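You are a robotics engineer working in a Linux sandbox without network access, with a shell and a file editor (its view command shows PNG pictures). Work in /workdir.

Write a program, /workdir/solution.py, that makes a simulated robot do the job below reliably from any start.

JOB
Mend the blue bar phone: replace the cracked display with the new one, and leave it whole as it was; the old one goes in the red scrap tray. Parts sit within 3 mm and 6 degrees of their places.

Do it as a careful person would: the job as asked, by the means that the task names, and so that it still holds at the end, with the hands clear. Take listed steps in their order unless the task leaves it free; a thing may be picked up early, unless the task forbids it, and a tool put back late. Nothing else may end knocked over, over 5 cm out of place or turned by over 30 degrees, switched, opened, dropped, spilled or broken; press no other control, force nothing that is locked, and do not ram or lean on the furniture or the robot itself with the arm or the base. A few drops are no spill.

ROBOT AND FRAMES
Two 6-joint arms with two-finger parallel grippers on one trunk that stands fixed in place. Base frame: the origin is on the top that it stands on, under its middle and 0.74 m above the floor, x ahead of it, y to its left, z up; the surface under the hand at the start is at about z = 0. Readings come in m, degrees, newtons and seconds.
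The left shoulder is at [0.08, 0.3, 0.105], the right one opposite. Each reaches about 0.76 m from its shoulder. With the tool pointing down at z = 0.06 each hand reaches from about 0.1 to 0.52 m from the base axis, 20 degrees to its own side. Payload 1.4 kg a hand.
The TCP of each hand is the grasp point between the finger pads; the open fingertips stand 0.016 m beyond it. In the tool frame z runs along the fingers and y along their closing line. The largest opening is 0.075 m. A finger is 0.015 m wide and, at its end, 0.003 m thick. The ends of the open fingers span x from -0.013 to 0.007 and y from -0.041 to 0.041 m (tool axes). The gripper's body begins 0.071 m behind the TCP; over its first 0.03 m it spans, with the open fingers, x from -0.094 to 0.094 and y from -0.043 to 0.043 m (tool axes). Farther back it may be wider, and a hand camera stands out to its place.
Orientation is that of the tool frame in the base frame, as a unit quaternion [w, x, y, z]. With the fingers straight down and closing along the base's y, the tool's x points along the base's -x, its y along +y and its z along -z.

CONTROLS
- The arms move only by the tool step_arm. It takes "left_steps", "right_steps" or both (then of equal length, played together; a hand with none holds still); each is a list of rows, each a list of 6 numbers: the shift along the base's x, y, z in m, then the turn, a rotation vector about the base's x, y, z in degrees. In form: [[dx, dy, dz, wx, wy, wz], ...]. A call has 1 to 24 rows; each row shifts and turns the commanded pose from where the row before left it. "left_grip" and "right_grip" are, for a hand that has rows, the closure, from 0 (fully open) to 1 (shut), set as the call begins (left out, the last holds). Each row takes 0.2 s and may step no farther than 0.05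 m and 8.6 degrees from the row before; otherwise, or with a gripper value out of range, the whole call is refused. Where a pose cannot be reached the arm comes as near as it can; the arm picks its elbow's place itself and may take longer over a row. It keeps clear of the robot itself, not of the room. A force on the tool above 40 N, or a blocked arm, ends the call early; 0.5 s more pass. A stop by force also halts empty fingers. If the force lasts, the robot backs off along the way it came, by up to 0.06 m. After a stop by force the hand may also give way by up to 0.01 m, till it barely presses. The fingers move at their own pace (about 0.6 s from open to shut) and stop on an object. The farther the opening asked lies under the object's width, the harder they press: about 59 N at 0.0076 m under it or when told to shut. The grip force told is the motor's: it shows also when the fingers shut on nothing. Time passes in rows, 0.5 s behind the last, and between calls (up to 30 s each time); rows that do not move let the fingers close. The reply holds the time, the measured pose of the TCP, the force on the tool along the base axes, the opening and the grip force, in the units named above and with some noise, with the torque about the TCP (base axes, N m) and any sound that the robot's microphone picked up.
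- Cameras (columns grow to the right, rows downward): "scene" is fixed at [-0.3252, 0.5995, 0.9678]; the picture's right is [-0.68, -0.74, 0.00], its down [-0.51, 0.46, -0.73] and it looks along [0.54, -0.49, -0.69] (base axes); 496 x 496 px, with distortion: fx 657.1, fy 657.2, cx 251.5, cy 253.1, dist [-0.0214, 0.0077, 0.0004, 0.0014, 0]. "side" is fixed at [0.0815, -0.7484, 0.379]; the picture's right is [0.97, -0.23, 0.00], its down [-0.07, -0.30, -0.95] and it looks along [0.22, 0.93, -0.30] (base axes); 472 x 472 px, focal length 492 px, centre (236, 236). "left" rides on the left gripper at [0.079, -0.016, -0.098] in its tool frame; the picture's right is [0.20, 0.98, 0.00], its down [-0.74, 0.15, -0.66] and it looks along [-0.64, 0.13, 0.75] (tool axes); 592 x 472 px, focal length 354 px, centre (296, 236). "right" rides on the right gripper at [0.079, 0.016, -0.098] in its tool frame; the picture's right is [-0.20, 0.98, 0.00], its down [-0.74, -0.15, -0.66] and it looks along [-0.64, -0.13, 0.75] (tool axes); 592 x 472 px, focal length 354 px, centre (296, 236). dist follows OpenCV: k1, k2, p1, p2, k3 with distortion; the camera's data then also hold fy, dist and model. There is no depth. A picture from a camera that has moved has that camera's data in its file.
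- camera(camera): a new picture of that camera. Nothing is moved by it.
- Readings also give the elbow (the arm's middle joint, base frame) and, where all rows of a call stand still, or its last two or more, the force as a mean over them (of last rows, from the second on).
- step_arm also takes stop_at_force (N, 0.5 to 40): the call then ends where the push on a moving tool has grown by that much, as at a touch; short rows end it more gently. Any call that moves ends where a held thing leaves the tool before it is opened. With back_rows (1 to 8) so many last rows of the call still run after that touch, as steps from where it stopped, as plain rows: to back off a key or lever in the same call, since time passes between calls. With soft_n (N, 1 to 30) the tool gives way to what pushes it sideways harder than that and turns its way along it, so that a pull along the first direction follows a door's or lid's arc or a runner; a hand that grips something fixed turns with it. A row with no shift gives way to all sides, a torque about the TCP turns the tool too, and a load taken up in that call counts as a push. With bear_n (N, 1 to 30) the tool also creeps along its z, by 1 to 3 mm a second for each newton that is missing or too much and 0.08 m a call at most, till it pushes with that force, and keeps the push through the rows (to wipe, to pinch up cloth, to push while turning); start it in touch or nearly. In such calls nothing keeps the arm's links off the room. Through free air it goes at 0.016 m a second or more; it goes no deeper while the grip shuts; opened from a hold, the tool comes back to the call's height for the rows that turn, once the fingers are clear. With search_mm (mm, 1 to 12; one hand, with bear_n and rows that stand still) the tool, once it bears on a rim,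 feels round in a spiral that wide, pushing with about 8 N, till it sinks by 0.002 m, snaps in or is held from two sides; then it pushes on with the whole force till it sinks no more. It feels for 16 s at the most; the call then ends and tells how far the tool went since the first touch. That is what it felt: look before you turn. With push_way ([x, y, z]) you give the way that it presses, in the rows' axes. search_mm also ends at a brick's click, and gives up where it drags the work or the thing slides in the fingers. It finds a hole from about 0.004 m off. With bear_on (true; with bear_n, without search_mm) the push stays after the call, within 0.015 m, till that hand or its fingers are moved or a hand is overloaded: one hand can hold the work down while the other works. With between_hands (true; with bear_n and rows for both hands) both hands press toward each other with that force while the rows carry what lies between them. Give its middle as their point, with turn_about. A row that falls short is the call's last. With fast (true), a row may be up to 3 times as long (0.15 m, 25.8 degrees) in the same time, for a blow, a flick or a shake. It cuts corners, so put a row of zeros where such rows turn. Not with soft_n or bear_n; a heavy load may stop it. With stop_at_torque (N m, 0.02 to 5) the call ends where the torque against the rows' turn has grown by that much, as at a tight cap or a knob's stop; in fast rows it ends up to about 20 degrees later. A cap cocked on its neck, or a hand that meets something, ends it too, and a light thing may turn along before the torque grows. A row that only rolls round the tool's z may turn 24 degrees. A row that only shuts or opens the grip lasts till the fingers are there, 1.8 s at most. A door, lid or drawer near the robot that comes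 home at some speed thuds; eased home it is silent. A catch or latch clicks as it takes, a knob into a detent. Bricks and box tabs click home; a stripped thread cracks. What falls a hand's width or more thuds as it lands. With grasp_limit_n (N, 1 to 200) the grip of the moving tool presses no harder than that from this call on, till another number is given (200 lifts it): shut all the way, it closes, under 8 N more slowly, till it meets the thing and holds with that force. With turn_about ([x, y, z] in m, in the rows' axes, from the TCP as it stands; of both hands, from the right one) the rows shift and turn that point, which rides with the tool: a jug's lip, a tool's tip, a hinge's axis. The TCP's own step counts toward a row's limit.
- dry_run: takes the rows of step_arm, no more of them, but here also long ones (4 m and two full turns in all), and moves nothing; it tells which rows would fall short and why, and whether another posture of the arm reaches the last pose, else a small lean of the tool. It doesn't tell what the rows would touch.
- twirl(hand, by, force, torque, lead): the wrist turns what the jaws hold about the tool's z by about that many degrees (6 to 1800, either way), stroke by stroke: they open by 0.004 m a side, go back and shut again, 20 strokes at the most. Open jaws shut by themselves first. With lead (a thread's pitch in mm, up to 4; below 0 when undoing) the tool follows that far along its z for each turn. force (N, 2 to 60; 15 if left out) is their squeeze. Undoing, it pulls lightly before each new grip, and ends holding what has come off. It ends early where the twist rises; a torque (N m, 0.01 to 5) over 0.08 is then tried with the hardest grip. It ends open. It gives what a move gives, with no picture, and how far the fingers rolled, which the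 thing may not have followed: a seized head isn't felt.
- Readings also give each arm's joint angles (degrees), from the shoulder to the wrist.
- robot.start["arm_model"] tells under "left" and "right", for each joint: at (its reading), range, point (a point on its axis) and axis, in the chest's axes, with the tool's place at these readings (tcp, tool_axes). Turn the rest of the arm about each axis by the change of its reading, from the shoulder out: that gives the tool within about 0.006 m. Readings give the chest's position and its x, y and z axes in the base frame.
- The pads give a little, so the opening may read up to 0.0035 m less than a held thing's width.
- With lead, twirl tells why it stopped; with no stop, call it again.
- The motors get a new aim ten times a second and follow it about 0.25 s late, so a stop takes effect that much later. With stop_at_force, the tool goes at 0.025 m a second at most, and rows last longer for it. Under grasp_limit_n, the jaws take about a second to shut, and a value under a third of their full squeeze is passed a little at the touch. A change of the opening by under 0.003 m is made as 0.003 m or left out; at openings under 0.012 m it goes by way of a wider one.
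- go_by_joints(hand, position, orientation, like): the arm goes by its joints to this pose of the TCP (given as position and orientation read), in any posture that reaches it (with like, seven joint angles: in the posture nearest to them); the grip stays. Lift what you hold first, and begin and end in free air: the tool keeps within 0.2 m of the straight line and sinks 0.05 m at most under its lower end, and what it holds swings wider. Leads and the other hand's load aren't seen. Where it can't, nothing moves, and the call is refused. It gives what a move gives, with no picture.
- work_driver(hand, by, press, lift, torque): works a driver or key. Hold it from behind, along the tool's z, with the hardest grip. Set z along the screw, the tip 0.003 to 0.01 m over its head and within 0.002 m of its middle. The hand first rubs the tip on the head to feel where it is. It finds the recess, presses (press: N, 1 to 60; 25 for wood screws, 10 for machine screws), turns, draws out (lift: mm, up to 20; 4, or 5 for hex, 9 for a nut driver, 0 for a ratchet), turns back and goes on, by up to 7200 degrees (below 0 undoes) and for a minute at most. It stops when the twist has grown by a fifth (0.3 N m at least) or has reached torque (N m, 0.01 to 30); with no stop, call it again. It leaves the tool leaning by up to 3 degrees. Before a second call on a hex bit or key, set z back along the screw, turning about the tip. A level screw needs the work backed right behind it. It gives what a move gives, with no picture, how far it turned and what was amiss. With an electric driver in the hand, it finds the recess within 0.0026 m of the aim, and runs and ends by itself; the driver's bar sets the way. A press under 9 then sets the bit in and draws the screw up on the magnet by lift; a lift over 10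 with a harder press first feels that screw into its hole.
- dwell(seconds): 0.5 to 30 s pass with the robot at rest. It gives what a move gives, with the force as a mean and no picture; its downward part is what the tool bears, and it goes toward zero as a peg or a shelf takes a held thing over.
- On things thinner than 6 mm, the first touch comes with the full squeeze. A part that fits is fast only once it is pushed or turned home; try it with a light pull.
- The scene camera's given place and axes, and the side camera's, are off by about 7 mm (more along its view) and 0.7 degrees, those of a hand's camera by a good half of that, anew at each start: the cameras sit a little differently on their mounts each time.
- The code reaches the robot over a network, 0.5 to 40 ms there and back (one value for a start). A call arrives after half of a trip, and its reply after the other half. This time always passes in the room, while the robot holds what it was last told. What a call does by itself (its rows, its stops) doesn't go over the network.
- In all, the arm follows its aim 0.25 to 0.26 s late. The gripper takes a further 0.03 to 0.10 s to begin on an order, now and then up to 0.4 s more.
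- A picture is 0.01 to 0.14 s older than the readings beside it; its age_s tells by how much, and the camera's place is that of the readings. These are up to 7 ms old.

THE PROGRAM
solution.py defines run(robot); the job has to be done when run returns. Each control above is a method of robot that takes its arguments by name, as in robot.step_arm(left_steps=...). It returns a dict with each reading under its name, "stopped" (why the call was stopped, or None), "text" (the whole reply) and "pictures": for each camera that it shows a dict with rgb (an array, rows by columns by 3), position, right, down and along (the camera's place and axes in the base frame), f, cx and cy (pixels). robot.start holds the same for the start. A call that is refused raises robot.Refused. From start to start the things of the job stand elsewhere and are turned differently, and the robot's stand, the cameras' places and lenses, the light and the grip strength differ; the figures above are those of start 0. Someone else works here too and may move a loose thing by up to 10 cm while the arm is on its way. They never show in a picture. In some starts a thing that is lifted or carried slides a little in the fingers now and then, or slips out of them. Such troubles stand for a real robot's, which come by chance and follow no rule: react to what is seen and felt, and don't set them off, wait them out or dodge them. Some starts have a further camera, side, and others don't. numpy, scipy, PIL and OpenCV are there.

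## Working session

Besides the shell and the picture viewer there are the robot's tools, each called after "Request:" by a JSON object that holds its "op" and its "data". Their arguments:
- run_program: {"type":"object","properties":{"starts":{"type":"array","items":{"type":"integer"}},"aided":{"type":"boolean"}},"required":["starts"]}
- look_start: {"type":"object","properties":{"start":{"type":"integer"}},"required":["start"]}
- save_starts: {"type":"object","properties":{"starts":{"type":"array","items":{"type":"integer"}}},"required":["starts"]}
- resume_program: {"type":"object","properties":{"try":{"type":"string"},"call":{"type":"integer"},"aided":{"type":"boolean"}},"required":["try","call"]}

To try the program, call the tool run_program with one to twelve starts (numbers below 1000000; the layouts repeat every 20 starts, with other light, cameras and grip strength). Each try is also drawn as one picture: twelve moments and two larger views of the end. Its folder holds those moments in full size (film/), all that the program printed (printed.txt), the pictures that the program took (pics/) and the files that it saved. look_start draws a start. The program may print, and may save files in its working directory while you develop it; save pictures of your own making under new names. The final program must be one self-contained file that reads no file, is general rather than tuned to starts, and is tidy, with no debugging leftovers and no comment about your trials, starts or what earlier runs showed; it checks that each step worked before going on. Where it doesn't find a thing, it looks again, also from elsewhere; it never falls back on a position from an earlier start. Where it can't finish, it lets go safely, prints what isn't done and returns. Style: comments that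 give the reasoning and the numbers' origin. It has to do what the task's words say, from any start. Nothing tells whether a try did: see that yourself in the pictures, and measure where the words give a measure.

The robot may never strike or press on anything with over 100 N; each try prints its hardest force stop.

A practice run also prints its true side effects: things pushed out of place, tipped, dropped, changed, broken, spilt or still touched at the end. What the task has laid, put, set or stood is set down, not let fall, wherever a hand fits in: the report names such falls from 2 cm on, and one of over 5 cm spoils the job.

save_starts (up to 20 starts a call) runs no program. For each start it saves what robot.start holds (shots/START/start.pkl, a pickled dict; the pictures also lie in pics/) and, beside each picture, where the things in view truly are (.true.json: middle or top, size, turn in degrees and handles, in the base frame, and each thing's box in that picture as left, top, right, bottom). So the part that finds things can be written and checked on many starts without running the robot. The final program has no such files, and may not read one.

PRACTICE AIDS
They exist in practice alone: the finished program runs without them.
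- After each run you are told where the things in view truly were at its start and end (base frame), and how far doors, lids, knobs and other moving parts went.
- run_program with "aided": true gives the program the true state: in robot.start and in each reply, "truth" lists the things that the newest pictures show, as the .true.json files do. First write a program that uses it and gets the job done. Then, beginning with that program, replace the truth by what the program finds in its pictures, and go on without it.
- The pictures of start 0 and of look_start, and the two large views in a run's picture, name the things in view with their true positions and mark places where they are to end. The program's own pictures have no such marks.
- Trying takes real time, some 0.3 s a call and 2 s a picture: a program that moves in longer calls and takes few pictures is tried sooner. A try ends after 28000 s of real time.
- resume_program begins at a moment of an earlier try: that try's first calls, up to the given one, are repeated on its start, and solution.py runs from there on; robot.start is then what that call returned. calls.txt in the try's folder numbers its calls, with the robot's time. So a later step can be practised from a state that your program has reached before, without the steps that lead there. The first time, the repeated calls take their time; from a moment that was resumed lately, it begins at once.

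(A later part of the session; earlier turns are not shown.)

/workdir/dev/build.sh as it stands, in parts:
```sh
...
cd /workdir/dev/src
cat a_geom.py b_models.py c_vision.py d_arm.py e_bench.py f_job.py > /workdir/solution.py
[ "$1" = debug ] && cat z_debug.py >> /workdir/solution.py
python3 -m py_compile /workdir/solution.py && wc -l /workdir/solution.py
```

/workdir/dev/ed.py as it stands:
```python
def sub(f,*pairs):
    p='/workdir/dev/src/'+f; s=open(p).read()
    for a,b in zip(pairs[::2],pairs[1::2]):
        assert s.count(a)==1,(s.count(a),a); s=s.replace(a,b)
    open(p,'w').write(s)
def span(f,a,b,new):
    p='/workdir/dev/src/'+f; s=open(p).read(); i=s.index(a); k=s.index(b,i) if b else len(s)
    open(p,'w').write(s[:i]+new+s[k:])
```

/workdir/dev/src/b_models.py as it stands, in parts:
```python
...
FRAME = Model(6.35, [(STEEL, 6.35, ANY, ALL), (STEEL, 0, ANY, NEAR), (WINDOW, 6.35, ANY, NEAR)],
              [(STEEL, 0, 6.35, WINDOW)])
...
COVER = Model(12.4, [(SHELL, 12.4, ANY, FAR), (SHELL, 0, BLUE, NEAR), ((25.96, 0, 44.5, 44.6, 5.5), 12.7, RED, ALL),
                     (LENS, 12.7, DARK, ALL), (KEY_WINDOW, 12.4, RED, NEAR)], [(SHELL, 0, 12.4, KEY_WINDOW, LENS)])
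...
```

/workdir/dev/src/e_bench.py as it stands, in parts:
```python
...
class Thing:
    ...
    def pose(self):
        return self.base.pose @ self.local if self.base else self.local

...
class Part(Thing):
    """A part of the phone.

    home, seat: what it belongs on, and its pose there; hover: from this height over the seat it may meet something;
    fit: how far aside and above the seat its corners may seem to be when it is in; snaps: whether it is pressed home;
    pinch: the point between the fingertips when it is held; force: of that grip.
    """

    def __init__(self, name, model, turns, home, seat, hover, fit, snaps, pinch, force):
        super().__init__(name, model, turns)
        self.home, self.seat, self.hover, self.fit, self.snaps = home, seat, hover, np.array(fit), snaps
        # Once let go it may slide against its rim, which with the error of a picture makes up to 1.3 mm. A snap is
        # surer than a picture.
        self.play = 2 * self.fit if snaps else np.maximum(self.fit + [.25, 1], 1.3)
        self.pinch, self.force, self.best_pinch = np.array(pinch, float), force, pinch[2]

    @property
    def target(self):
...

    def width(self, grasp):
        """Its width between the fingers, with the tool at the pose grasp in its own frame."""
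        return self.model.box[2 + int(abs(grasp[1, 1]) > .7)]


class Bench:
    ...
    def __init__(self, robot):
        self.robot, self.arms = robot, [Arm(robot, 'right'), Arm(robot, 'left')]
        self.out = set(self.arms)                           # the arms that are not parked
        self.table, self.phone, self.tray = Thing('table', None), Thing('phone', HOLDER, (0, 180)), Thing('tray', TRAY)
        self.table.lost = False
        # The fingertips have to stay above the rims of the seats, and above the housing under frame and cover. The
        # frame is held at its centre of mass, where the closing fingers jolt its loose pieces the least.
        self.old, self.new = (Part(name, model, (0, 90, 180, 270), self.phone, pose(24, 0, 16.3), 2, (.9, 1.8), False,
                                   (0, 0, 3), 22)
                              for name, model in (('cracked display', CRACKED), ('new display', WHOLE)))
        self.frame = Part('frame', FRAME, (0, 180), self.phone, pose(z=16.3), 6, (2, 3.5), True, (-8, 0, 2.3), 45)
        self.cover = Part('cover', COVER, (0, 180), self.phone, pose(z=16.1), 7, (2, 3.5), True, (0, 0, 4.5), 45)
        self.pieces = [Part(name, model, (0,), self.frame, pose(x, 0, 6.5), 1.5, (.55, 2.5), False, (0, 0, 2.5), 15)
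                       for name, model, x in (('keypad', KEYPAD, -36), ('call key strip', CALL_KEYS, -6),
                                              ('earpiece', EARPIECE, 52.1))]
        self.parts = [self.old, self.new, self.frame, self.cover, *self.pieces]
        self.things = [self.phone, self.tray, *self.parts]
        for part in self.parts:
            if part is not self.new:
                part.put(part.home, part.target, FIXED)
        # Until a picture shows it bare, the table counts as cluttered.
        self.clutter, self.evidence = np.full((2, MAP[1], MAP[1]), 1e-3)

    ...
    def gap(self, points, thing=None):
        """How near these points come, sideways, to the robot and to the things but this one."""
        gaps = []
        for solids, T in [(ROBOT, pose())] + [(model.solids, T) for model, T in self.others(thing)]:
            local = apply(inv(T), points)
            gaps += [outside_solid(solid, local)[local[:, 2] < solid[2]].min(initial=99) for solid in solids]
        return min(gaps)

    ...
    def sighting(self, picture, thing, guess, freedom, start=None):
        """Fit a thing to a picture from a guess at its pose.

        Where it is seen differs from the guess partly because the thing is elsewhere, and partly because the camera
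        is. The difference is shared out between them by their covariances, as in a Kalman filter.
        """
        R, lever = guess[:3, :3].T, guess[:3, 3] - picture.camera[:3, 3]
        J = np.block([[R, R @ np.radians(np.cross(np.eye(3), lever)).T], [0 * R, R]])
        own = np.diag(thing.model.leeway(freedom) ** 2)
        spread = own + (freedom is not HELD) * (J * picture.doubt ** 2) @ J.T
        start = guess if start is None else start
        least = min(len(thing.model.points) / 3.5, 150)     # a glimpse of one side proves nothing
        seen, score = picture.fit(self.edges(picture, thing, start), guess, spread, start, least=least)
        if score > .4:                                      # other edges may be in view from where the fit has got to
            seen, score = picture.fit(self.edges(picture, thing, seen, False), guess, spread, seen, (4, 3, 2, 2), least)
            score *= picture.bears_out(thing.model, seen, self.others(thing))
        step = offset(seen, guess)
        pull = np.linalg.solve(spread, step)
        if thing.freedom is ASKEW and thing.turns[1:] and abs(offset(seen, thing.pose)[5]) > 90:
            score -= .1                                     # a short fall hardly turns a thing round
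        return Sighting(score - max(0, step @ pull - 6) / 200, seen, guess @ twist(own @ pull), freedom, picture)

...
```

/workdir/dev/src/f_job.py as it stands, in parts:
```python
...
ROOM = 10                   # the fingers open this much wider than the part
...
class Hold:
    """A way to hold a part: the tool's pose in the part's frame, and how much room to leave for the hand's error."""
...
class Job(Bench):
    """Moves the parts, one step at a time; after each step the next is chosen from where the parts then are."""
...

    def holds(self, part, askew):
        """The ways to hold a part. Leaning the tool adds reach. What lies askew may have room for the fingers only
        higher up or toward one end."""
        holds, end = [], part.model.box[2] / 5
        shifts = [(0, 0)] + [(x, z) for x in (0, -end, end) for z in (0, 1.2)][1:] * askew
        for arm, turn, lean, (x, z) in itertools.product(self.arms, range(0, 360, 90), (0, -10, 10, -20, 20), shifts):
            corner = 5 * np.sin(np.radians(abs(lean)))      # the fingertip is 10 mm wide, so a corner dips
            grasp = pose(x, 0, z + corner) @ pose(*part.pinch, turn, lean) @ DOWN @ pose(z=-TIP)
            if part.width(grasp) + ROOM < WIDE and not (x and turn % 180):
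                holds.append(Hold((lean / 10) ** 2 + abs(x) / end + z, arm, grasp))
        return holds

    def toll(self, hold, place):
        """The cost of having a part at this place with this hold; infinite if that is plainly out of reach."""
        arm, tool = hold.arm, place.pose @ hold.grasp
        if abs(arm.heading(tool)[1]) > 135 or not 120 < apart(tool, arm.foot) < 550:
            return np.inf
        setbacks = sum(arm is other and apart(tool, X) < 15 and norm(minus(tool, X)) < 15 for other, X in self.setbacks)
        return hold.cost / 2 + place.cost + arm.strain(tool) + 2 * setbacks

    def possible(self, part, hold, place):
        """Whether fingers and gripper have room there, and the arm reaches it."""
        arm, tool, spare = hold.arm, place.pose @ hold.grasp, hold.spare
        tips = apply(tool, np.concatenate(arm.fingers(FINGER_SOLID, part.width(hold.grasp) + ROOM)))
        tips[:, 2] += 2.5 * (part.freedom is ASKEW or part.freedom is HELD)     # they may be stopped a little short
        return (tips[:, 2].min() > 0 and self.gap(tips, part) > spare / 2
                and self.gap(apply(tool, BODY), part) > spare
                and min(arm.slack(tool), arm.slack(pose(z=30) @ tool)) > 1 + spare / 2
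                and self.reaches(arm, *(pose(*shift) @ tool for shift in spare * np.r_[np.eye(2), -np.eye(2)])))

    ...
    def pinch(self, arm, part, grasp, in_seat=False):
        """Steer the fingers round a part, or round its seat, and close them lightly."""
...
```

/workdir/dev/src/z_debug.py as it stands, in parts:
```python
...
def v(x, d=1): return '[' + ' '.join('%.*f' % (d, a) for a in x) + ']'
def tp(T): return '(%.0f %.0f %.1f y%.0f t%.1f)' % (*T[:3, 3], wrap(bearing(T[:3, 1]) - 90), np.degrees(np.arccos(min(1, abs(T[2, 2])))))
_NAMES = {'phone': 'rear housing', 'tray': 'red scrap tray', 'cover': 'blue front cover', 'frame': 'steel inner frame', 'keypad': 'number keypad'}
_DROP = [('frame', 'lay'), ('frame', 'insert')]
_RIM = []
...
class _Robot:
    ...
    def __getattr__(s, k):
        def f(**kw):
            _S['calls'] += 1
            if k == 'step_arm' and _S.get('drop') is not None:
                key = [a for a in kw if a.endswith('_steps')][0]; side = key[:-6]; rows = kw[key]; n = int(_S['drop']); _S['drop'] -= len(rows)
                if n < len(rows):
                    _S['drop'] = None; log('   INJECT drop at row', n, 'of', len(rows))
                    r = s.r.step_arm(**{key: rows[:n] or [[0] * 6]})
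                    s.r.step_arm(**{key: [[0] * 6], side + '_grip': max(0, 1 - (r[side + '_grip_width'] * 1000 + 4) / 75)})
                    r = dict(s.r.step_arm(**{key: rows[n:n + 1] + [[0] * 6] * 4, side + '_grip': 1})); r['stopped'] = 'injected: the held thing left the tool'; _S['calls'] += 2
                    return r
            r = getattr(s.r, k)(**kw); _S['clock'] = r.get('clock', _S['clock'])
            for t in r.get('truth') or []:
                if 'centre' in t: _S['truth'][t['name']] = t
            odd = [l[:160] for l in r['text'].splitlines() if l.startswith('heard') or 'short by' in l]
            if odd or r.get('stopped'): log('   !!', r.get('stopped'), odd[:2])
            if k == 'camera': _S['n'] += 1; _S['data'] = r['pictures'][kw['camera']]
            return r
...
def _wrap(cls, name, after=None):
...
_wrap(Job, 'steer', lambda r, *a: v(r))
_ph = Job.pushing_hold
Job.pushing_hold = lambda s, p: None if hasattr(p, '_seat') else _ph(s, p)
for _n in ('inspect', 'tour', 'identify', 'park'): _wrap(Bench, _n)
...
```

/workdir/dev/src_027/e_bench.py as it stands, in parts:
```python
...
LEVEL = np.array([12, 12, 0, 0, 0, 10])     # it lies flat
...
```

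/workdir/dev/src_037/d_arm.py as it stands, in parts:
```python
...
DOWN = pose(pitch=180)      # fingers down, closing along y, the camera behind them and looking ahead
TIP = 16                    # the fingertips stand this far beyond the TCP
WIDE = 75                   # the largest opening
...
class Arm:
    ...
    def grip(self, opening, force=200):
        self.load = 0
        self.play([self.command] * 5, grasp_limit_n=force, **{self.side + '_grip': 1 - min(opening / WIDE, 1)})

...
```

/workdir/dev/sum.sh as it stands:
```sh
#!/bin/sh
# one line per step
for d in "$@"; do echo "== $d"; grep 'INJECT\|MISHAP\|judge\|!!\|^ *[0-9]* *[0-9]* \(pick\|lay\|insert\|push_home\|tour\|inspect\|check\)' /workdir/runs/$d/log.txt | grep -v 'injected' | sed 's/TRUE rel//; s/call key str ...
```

View /tmp/m.png

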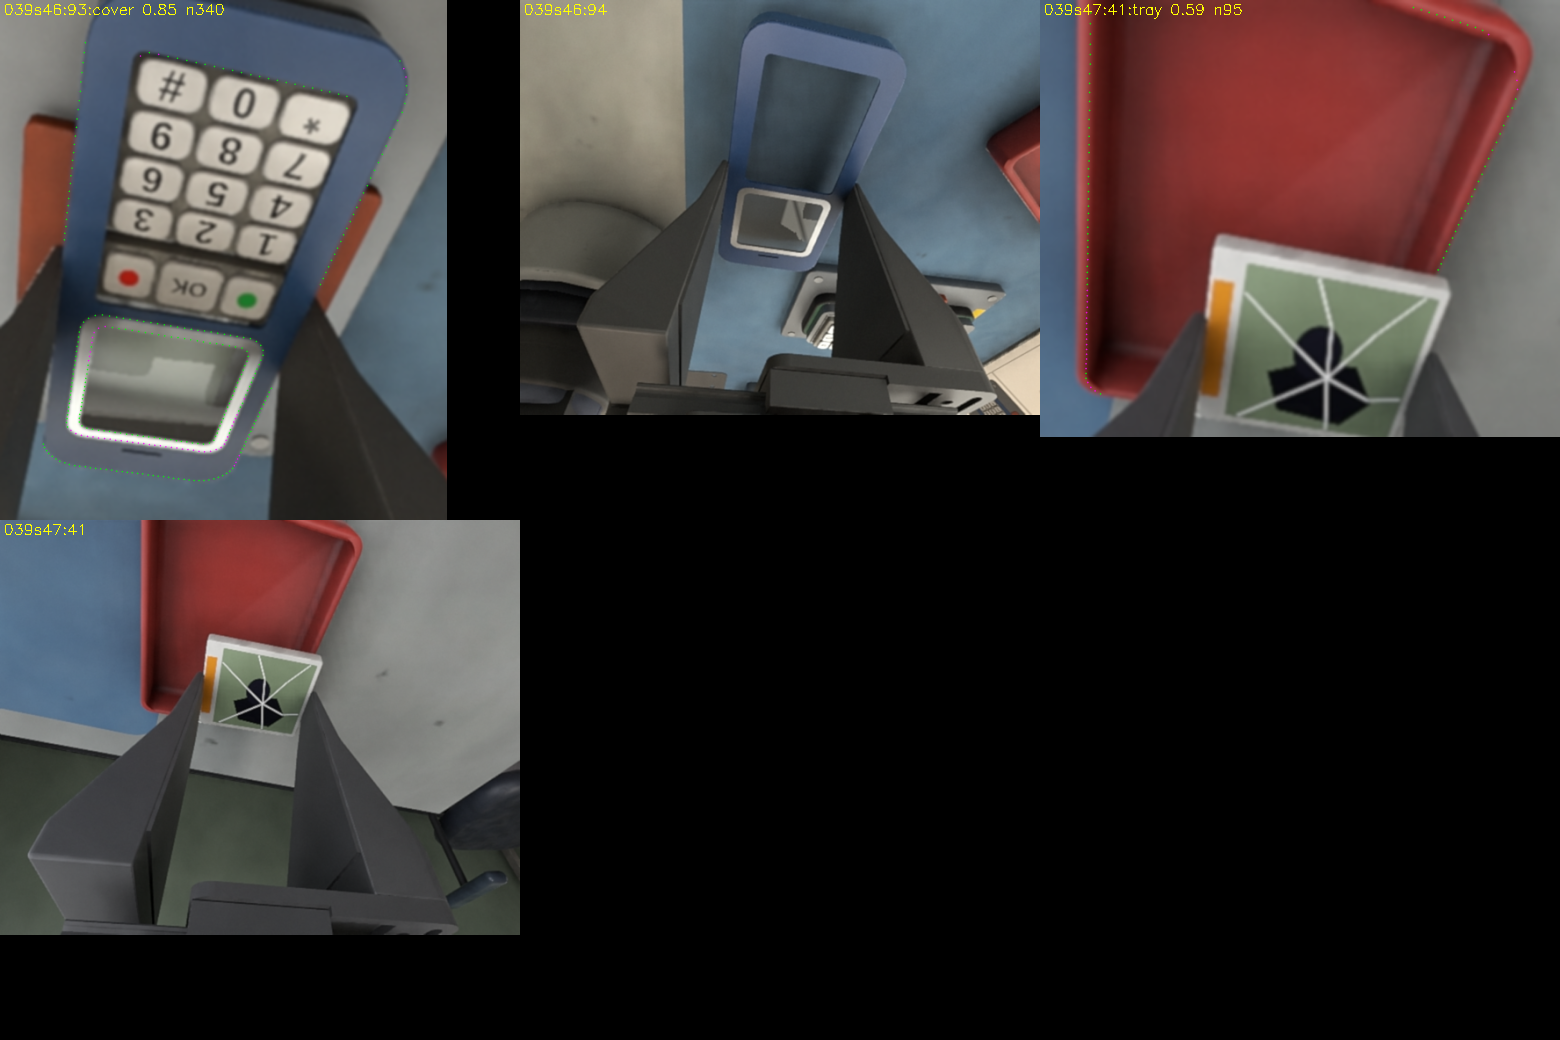

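```bash
cd /workdir/dev; python3 - <<'E'
exec(open('/workdir/dev/ed.py').read())
sub('e_bench.py','''    pinch: the point between the fingertips when it is held; force: of that grip.
    """

    def __init__(self, name, model, turns, home, seat, hover, fit, snaps, pinch, force):
''','''    pinch: the point between the fingertips when it is held; force: of that grip;
    wall: x and width of the side wall beside its window, by which it can be taken as well.
    """

    def __init__(self, name, model, turns, home, seat, hover, fit, snaps, pinch, force, wall=None):
''',
'''self.best_pinch = np.array(pinch, float), force, pinch[2]
''','''self.best_pinch, self.wall = np.array(pinch, float), force, pinch[2], wall
''',
'''    def width(self, grasp):
        """Its width between the fingers, with the tool at the pose grasp in its own frame."""
        return self.model.box[2 + int(abs(grasp[1, 1]) > .7)]
''','''    def by_wall(self, grasp):
        return self.wall and abs(grasp[1, 3]) > 15

    def width(self, grasp):
        """Its width between the fingers, with the tool at the pose grasp in its own frame."""
        return self.wall[1] if self.by_wall(grasp) else self.model.box[2 + int(abs(grasp[1, 1]) > .7)]
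''',
'''        self.frame = Part('frame', FRAME, (0, 180), self.phone, pose(z=16.3), 6, (2, 3.5), True, (-8, 0, 2.3), 45)
        self.cover = Part('cover', COVER, (0, 180), self.phone, pose(z=16.1), 7, (2, 3.5), True, (0, 0, 4.5), 45)
''','''        self.frame = Part('frame', FRAME, (0, 180), self.phone, pose(z=16.3), 6, (2, 3.5), True, (-8, 0, 2.3), 45,
                          (22, 7.8))
        self.cover = Part('cover', COVER, (0, 180), self.phone, pose(z=16.1), 7, (2, 3.5), True, (0, 0, 4.5), 45,
                          (-18, 8.4))
''',
'''        least = min(len(thing.model.points) / 3.5, 150)     # a glimpse of one side proves nothing
''','''        least = min(len(thing.model.points) / (5 if thing.model.tint else 3.5), 150)    # a glimpse proves nothing
''')
span('f_job.py','    def holds(self','    def toll','''    def holds(self, part, askew):
        """The ways to hold a part. Leaning the tool adds reach. What lies askew may have room for the fingers only
        higher up or toward one end, and what has fallen close beside something only on its far side."""
        holds, end = [], part.model.box[2] / 5
        shifts = [(0, 0, 0)] + [(x, 0, z) for x in (0, -end, end) for z in (0, 1.2)][1:] * askew
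        if part.wall:
            shifts += [(part.wall[0] - part.pinch[0], side * (part.model.box[3] - part.wall[1]) / 2, 0)
                       for side in (1, -1)]
        for arm, turn, lean, (x, y, z) in itertools.product(self.arms, range(0, 360, 90), (0, -10, 10, -20, 20), shifts):
            corner = 5 * np.sin(np.radians(abs(lean)))      # the fingertip is 10 mm wide, so a corner dips
            grasp = pose(x, y, z + corner) @ pose(*part.pinch, turn, lean) @ DOWN @ pose(z=-TIP)
            if part.width(grasp) + ROOM < WIDE and not (x and turn % 180) and not (y and abs(lean) > 10):
                holds.append(Hold((lean / 10) ** 2 + abs(x) / end + abs(y) / 4 + z, arm, grasp))
        return holds

''')
sub('f_job.py','''        return (tips[:, 2].min() > 0 and self.gap(tips, part) > spare / 2
''','''        return (not (place.support is part.home and part.by_wall(hold.grasp))
                and tips[:, 2].min() > 0 and self.gap(tips, part) > spare / 2
''')
sub('z_debug.py',"_DROP = [('frame', 'lay'), ('frame', 'insert')]","_DROP = [('cover', 'lay'), ('cover', 'insert'), ('new display', 'insert'), ('cracked display', 'lay')]\n_WALL = ['frame', 'cover']",
"_ph = Job.pushing_hold\n","""_po = Job.possible
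def _possible(s, part, hold, place):
    if part.name in _WALL and part.base is s.table and part.freedom is LEVEL and np.allclose(place.pose, part.pose) and not part.by_wall(hold.grasp): return False
    return _po(s, part, hold, place)
Job.possible = _possible
_pk = Job.pick
def _pick(s, arm, part, grasp):
    _pk(s, arm, part, grasp)
    if part.by_wall(grasp) and part.name in _WALL: _WALL.remove(part.name)
Job.pick = _pick
_ph = Job.pushing_hold
""",
"for l in r['text'].splitlines() if l.startswith('heard') or 'short by' in l]","for l in r['text'].splitlines() if l.startswith('heard') or 'short by' in l and k != 'dry_run']")
E
cat >> src/z_debug.py <<'E'
_wrap(Arm, 'lift', lambda r, arm, *a: '%s f %s lag %.1f at %s w %.1f' % (v(a), v(arm.force), arm.lag, tp(arm.pose), arm.width))
E
sh build.sh debug
```

```text
1624 /workdir/solution.py
```

Request:
{"op": "run_program", "data": {"starts": [47,48,49,50], "aided": true}}

```text
start 47: the program ran to its end; ended at 1308 s after 992 calls; force stops 1, the hardest at 44 N; side effects: none; picture: runs/040_start47/film.png
truly, at the start (base frame, m): new display middle [0.257, 0.337, 0.003], turned -13.0 degrees; call key strip middle [0.25, 0.12, 0.026], turned -90.0 degrees; number keypad middle [0.22, 0.12, 0.026], turned -90.0 degrees; rear housing middle [0.256, 0.12, 0.014], turned -90.0 degrees; steel inner frame middle [0.256, 0.12, 0.02], turned -90.0 degrees; blue front cover middle [0.256, 0.12, 0.023], turned -90.0 degrees; cracked display middle [0.28, 0.12, 0.019], turned -90.0 degrees; scrap tray top [0.077, 0.494, 0.004], turned -85.0 degrees; bar phone leaflet middle [0.495, 0.365, 0.133], turned -88.0 degrees; screen press leaflet middle [0.519, -0.295, 0.133], turned -90.0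 degrees; red pressure plate middle [0.351, -0.32, 0.017], turned 0.0 degrees; gold phone body middle [0.196, -0.28, 0.004], turned -90.0 degrees; new white screen middle [0.196, -0.37, 0.015], turned -90.0 degrees; screen rest middle [0.196, -0.37, 0.007], turned -90.0 degrees; red scrap tray middle [0.077, 0.494, 0.01], turned -85.0 degrees
truly, at the end (base frame, m): new display middle [0.257, 0.337, 0.003], turned -13.0 degrees; call key strip middle [0.255, 0.227, 0.01], turned -90.0 degrees; number keypad middle [0.226, 0.227, 0.01], turned -90.0 degrees; rear housing middle [0.256, 0.12, 0.014], turned -90.0 degrees; steel inner frame middle [0.261, 0.227, 0.004], turned -90.0 degrees; blue front cover middle [0.232, 0.029, 0.006], turned -91.0 degrees; cracked display middle [0.241, 0.243, 0.016], turned -85.0 degrees; scrap tray top [0.077, 0.494, 0.004], turned -85.0 degrees; new white screen middle [0.196, -0.37, 0.015], turned -90.0 degrees; screen rest middle [0.196, -0.37, 0.007], turned -90.0 degrees; gold phone body middle [0.196, -0.28, 0.004], turned -90.0 degrees; red scrap tray middle [0.077, 0.494, 0.01], turned -85.0 degrees; red pressure plate middle [0.351, -0.32, 0.017], turned 0.0 degrees; bar phone leaflet middle [0.495, 0.365, 0.133], turned -88.0 degrees; screen press leaflet middle [0.519, -0.295, 0.133], turned -90.0 degrees
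again: the left arm: injected: the held thing left the tool
again: the fingers missed the cracked display
again: the call key strip is not where it was
again: the call key strip has moved
again: the right arm: stopped in row 14 (right hand): the force on the tool p
stopped: too many steps went wrong
not done: call key strip to frame, cracked display to tray, new display to phone, frame to phone, cover to phone
calls 992 pics 169 clock 1308 cpu 163 real 1333

start 48: the program ran to its end; ended at 1007 s after 869 calls; force stops 0; side effects: none; picture: runs/040_start48/film.png
truly, at the start (base frame, m): new display middle [0.119, -0.04, 0.003], turned 45.0 degrees; call key strip middle [0.35, -0.13, 0.026], turned -90.0 degrees; number keypad middle [0.32, -0.13, 0.026], turned -90.0 degrees; rear housing middle [0.356, -0.13, 0.014], turned -90.0 degrees; steel inner frame middle [0.356, -0.13, 0.02], turned -90.0 degrees; blue front cover middle [0.356, -0.13, 0.023], turned -90.0 degrees; cracked display middle [0.38, -0.13, 0.019], turned -90.0 degrees; scrap tray top [0.294, 0.152, 0.004], turned 103.0 degrees; red scrap tray middle [0.294, 0.152, 0.01], turned 103.0 degrees; gold phone body middle [0.296, -0.53, 0.004], turned -90.0 degrees; red pressure plate middle [0.451, -0.57, 0.017], turned 0.0 degrees; bar phone leaflet middle [0.565, -0.038, 0.133], turned -98.0 degrees; screen press leaflet middle [0.619, -0.545, 0.133], turned -90.0 degrees; new white screen middle [0.296, -0.62, 0.015], turned -90.0 degrees; screen rest middle [0.296, -0.62, 0.007], turned -90.0 degrees
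truly, at the end (base frame, m): new display middle [0.381, -0.13, 0.019], turned -90.0 degrees; call key strip middle [0.35, -0.129, 0.026], turned -90.0 degrees; number keypad middle [0.32, -0.129, 0.026], turned -90.0 degrees; rear housing middle [0.356, -0.13, 0.014], turned -90.0 degrees; steel inner frame middle [0.356, -0.13, 0.02], turned -90.0 degrees; blue front cover middle [0.356, -0.13, 0.023], turned -91.0 degrees; cracked display middle [0.296, 0.153, 0.007], turned -16.0 degrees; scrap tray top [0.294, 0.152, 0.004], turned 103.0 degrees; gold phone body middle [0.296, -0.53, 0.004], turned -90.0 degrees; new white screen middle [0.296, -0.62, 0.015], turned -90.0 degrees; screen rest middle [0.296, -0.62, 0.007], turned -90.0 degrees; red scrap tray middle [0.294, 0.152, 0.01], turned 103.0 degrees; red pressure plate middle [0.451, -0.57, 0.017], turned 0.0 degrees
again: the right arm: injected: the held thing left the tool
again: the cover is not where it was
done
calls 869 pics 130 clock 1006 cpu 130 real 1204

start 49: the program ran to its end; ended at 1050 s after 729 calls; force stops 0; side effects: none; picture: runs/040_start49/film.png
truly, at the start (base frame, m): new display middle [0.339, -0.029, 0.003], turned 176.0 degrees; call key strip middle [0.25, -0.13, 0.026], turned -90.0 degrees; number keypad middle [0.22, -0.13, 0.026], turned -90.0 degrees; rear housing middle [0.256, -0.13, 0.014], turned -90.0 degrees; steel inner frame middle [0.256, -0.13, 0.02], turned -90.0 degrees; blue front cover middle [0.256, -0.13, 0.023], turned -90.0 degrees; cracked display middle [0.28, -0.13, 0.019], turned -90.0 degrees; scrap tray top [0.244, 0.258, 0.004], turned -72.0 degrees; red scrap tray middle [0.244, 0.258, 0.01], turned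 -72.0 degrees; screen press leaflet middle [0.519, -0.545, 0.133], turned -90.0 degrees; red pressure plate middle [0.351, -0.57, 0.017], turned 0.0 degrees; bar phone leaflet middle [0.52, 0.015, 0.133], turned -90.0 degrees; gold phone body middle [0.196, -0.53, 0.004], turned -90.0 degrees
truly, at the end (base frame, m): new display middle [0.28, -0.13, 0.019], turned -90.0 degrees; call key strip middle [0.25, -0.13, 0.026], turned -90.0 degrees; number keypad middle [0.22, -0.13, 0.026], turned -90.0 degrees; rear housing middle [0.256, -0.13, 0.014], turned -90.0 degrees; steel inner frame middle [0.256, -0.13, 0.02], turned -90.0 degrees; blue front cover middle [0.256, -0.13, 0.023], turned -90.0 degrees; cracked display middle [0.245, 0.26, 0.007], turned -12.0 degrees; scrap tray top [0.244, 0.258, 0.004], turned -72.0 degrees; red scrap tray middle [0.244, 0.258, 0.01], turned -72.0 degrees; gold phone body middle [0.196, -0.53, 0.004], turned -90.0 degrees; new white screen middle [0.196, -0.62, 0.015], turned -90.0 degrees; screen rest middle [0.196, -0.62, 0.007], turned -90.0 degrees; red pressure plate middle [0.351, -0.57, 0.017], turned 0.0 degrees; screen press leaflet middle [0.519, -0.545, 0.133], turned -90.0 degrees
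again: the right arm: injected: the held thing left the tool
again: the left arm: injected: the held thing left the tool
again: the cover is not where it was
again: the fingers cannot get round the cover
done
calls 729 pics 126 clock 1050 cpu 192 real 1250

start 50: the program ran to its end; ended at 1258 s after 1094 calls; force stops 0; side effects: none; picture: runs/040_start50/film.png
truly, at the start (base frame, m): new display middle [0.232, 0.112, 0.003], turned 120.0 degrees; call key strip middle [0.25, -0.08, 0.026], turned -90.0 degrees; number keypad middle [0.22, -0.08, 0.026], turned -90.0 degrees; rear housing middle [0.256, -0.08, 0.014], turned -90.0 degrees; steel inner frame middle [0.256, -0.08, 0.02], turned -90.0 degrees; blue front cover middle [0.256, -0.08, 0.023], turned -90.0 degrees; cracked display middle [0.28, -0.08, 0.019], turned -90.0 degrees; scrap tray top [0.273, 0.243, 0.004], turned -92.0 degrees; bar phone leaflet middle [0.482, 0.157, 0.133], turned -100.0 degrees; red scrap tray middle [0.273, 0.243, 0.01], turned -92.0 degrees; screen press leaflet middle [0.519, -0.495, 0.133], turned -90.0 degrees; red pressure plate middle [0.351, -0.52, 0.017], turned 0.0 degrees; gold phone body middle [0.196, -0.48, 0.004], turned -90.0 degrees; new white screen middle [0.196, -0.57, 0.015], turned -90.0 degrees; screen rest middle [0.196, -0.57, 0.007], turned -90.0 degrees
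truly, at the end (base frame, m): new display middle [0.28, -0.08, 0.019], turned -90.0 degrees; earpiece middle [0.308, -0.08, 0.025], turned -90.0 degrees; call key strip middle [0.25, -0.08, 0.026], turned -90.0 degrees; number keypad middle [0.22, -0.08, 0.026], turned -90.0 degrees; rear housing middle [0.256, -0.08, 0.014], turned -90.0 degrees; steel inner frame middle [0.256, -0.08, 0.02], turned -90.0 degrees; blue front cover middle [0.121, 0.013, 0.006], turned -88.0 degrees; cracked display middle [0.273, 0.245, 0.007], turned -2.0 degrees; scrap tray top [0.273, 0.243, 0.004], turned -92.0 degrees; gold phone body middle [0.196, -0.48, 0.004], turned -90.0 degrees; red scrap tray middle [0.273, 0.243, 0.01], turned -92.0 degrees; new white screen middle [0.196, -0.57, 0.015], turned -90.0 degrees; screen rest middle [0.196, -0.57, 0.007], turned -90.0 degrees; red pressure plate middle [0.351, -0.52, 0.017], turned 0.0 degrees; screen press leaflet middle [0.519, -0.495, 0.133], turned -90.0 degrees; bar phone leaflet middle [0.482, 0.157, 0.133], turned -100.0 degrees
again: the right arm: injected: the held thing left the tool
again: the cover has moved
again: the phone is not where it was
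again: the left arm: injected: the held thing left the tool
again: the right arm: stopped in row 14 (right hand): the held thing left the
again: the fingers cannot get round the new display
again: the right arm is at the end of its reach
stopped: the hands cannot bring the cover to the phone
not done: cover to phone
calls 1094 pics 166 clock 1258 cpu 140 real 1499
```

```bash
cd /workdir/dev; sed -i "s/grep 'INJECT/grep -v 'would fall' \$F | grep 'INJECT/; s#'INJECT\(.*\) /workdir/runs/\$d/log.txt#'INJECT\1#; s#do echo \"== \$d\";#do echo \"== \$d\"; F=/workdir/runs/\$d/log.txt;#" sum.sh; cat sum.sh; sh sum.sh 040_start47 | head -60; sh sum.sh 040_start50
```

```text
#!/bin/sh
# one line per step
for d in "$@"; do echo "== $d"; F=/workdir/runs/$d/log.txt; grep -v 'would fall' $F | grep 'INJECT\|MISHAP\|judge\|!!\|^ *[0-9]* *[0-9]* \(pick\|lay\|insert\|push_home\|tour\|inspect\|check\)' | grep -v 'injected' | sed 's/TRUE rel//; s/call key strip/strip/; s/ z \[0\.\([0-9]*\),.*/ z\1/' | cut -c1-5,11-130 | awk '{$1=$1};1' | awk 'NR>7' ; done
== 040_start47
74 INJECT drop at row 10 of 14
76 inspect cover (241 25 0.0 y-0 t0.2) 140.0 3.0
82 pick left frame (-8 0 18.3 y0 t0.0)
109 !! None ['heard: pop']
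111 lay left frame table (265 227 0.0 y0 t0.0)
125 check keypad
129 judge keypad frame [1.0 0.0 0.0] tilt 0 z006
129 check strip
132 judge strip frame [0.0 0.0 0.0] tilt 0 z006
132 check earpiece
135 judge earpiece frame [-0.1 0.0 0.0] tilt 0 z006
137 pick left cracked display (-0 0 19.0 y0 t0.0)
170 MISHAP the fingers missed the cracked display
172 pick left cracked display (0 0 19.5 y-90 t0.0)
194 MISHAP the fingers missed the cracked display
196 pick left cracked display (-0 0 20.0 y0 t0.0)
218 lay left cracked display tray (95 492 4.0 y69 t0.0)
219 INJECT drop at row 18 of 24
221 check keypad
225 judge keypad frame [1.0 0.0 0.0] tilt 0 z006
230 judge keypad frame [1.0 0.0 0.0] tilt 0 z006
233 judge keypad frame [1.0 0.0 0.0] tilt 0 z006
233 check strip
237 judge strip frame [0.0 0.0 0.0] tilt 0 z006
242 judge strip frame [0.0 0.0 0.0] tilt 0 z006
245 judge strip frame [0.0 0.0 0.0] tilt 0 z006
249 judge strip frame [0.0 0.0 0.0] tilt 0 z006
249 MISHAP the strip is not where it was
249 inspect strip (259 229 6.5 y1 t0.0) 140.0 3.0
260 tour
297 check earpiece
301 judge earpiece frame [-0.1 0.0 0.0] tilt 0 z006
303 pick left strip (-0 0 18.5 y0 t0.0)
307 MISHAP the strip is not where it was
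307 inspect strip (213 225 18.0 y10 t17.7) 140.0 3.0
324 tour
362 inspect strip (249 -355 9.7 y-2 t3.3) 45.0 2.0
369 inspect strip (145 -355 9.7 y1 t0.9) 45.0 2.0
369 inspect strip (330 -148 9.2 y-4 t0.1) 45.0 2.0
381 pick right strip (-0 -0 18.5 y90 t0.0)
384 MISHAP the strip is not where it was
384 inspect strip (347 -162 0.0 y-1 t0.0) 140.0 3.0
397 pick right strip (-0 0 18.5 y0 t0.0)
400 MISHAP the strip is not where it was
400 inspect strip (346 -163 0.0 y-0 t0.0) 140.0 3.0
413 pick right strip (0 3 19.1 y90 t10.0)
416 MISHAP the strip is not where it was
416 inspect strip (341 -156 0.0 y-0 t0.0) 140.0 3.0
429 pick right strip (-3 0 19.1 y0 t10.0)
432 MISHAP the strip is not where it was
432 inspect strip (337 -161 0.0 y-0 t0.0) 140.0 3.0
445 pick right strip (0 0 18.5 y-90 t0.0)
449 MISHAP the strip is not where it was
449 inspect strip (342 -160 0.0 y-0 t0.0) 140.0 3.0
463 pick right strip (-0 -3 19.1 y90 t10.0)
466 MISHAP the strip is not where it was
466 inspect strip (343 -159 0.0 y-0 t0.0) 140.0 3.0
479 pick right strip (3 0 19.1 y0 t10.0)
482 MISHAP the strip is not where it was
== 040_start50
73 INJECT drop at row 3 of 14
75 inspect cover (219 -81 0.0 y4 t0.4) 140.0 3.0
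83 pick right cover (-0 0 20.5 y0 t0.0)
90 MISHAP the cover has moved
92 pick right cover (-0 0 20.5 y0 t0.0)
111 lay right cover table (208 41 0.0 y2 t0.0)
125 pick right frame (-8 0 18.3 y0 t0.0)
141 !! None ['heard: pop']
143 lay right frame table (256 -187 0.0 y-2 t0.0)
157 check keypad
162 judge keypad frame [0.0 0.0 0.0] tilt 0 z006
162 check strip
165 judge strip frame [0.0 0.0 0.0] tilt 0 z006
165 check earpiece
168 judge earpiece frame [-0.1 0.0 0.0] tilt 0 z006
170 pick left cracked display (0 3 19.6 y-90 t10.0)
178 MISHAP the phone is not where it was
180 pick left cracked display (-3 0 19.6 y0 t10.0)
183 MISHAP the phone is not where it was
185 pick left cracked display (0 -0 19.0 y-180 t0.0)
207 lay left cracked display tray (289 248 4.0 y176 t0.0)
208 INJECT drop at row 15 of 24
210 inspect cracked display (213 -28 0.0 y15 t0.7) 140.0 3.0
217 pick left cracked display (0 0 19.0 y-90 t0.0)
233 lay left cracked display tray (289 248 4.0 y86 t0.0)
250 pick left new display (0 -0 19.0 y-180 t0.0)
273 insert left new display
275 INJECT drop at row 6 of 24
277 inspect new display (216 49 0.0 y123 t0.6) 140.0 3.0
285 pick right new display (-0 0 19.0 y0 t0.0)
317 insert right new display
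318 !! stopped in row 14 (right hand): the held thing left the tool; the commanded pose is now the measured one []
318 MISHAP the right arm: stopped in row 14 (right hand): the held thing left the tool; the commanded pose is now the measu
318 inspect new display (215 -14 0.0 y70 t0.8) 140.0 3.0
324 pick right new display (-0 0 19.0 y0 t0.0)
348 MISHAP the fingers cannot get round the new display
350 pick left new display (0 -0 19.0 y-180 t0.0)
380 MISHAP the fingers cannot get round the new display
382 pick right new display (-9 0 19.0 y0 t0.0)
410 MISHAP the fingers cannot get round the new display
412 pick right new display (-5 0 19.7 y0 t20.0)
436 MISHAP the fingers cannot get round the new display
438 pick left new display (-12 0 19.6 y-180 t10.0)
467 MISHAP the fingers cannot get round the new display
469 pick right new display (-9 0 19.0 y0 t0.0)
497 MISHAP the fingers cannot get round the new display
522 pick left new display (0 -0 19.0 y-180 t0.0)
550 MISHAP the fingers cannot get round the new display
574 pick right new display (-5 0 19.7 y0 t20.0)
602 MISHAP the fingers cannot get round the new display
626 pick left new display (-12 0 19.6 y-180 t10.0)
654 MISHAP the fingers cannot get round the new display
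678 pick right new display (-9 0 19.0 y0 t0.0)
706 MISHAP the fingers cannot get round the new display
732 pick left new display (5 -0 19.7 y-180 t20.0)
758 MISHAP the fingers cannot get round the new display
781 pick left new display (0 -0 19.0 y-180 t0.0)
805 MISHAP the fingers cannot get round the new display
828 pick right new display (-5 0 19.7 y0 t20.0)
850 insert right new display
883 check new display
888 judge new display phone [0.0 0.0 0.0] tilt 0 z016
912 pick right frame (22 22 18.3 y0 t0.0)
944 lay right frame table (100 -85 0.0 y28 t0.0)
959 pick right frame (-8 0 18.3 y0 t0.0)
974 insert right frame
998 !! None ['heard: snap']
1003 judge frame phone [0.0 0.0 0.0] tilt 0 z016
1041 pick left cover (-18 24 20.5 y0 t0.0)
1048 MISHAP the cover has moved
1066 pick right cover (-15 -24 21.1 y-180 t10.0)
1078 !! None ["right hand out of reach, approached as far as the arm can: row 2 (row 2: the arm would meet the robot's bo
1079 !! None ["right hand out of reach, approached as far as the arm can: row 1 (row 1: the arm would meet the robot's bo
1079 MISHAP the right arm is at the end of its reach
```

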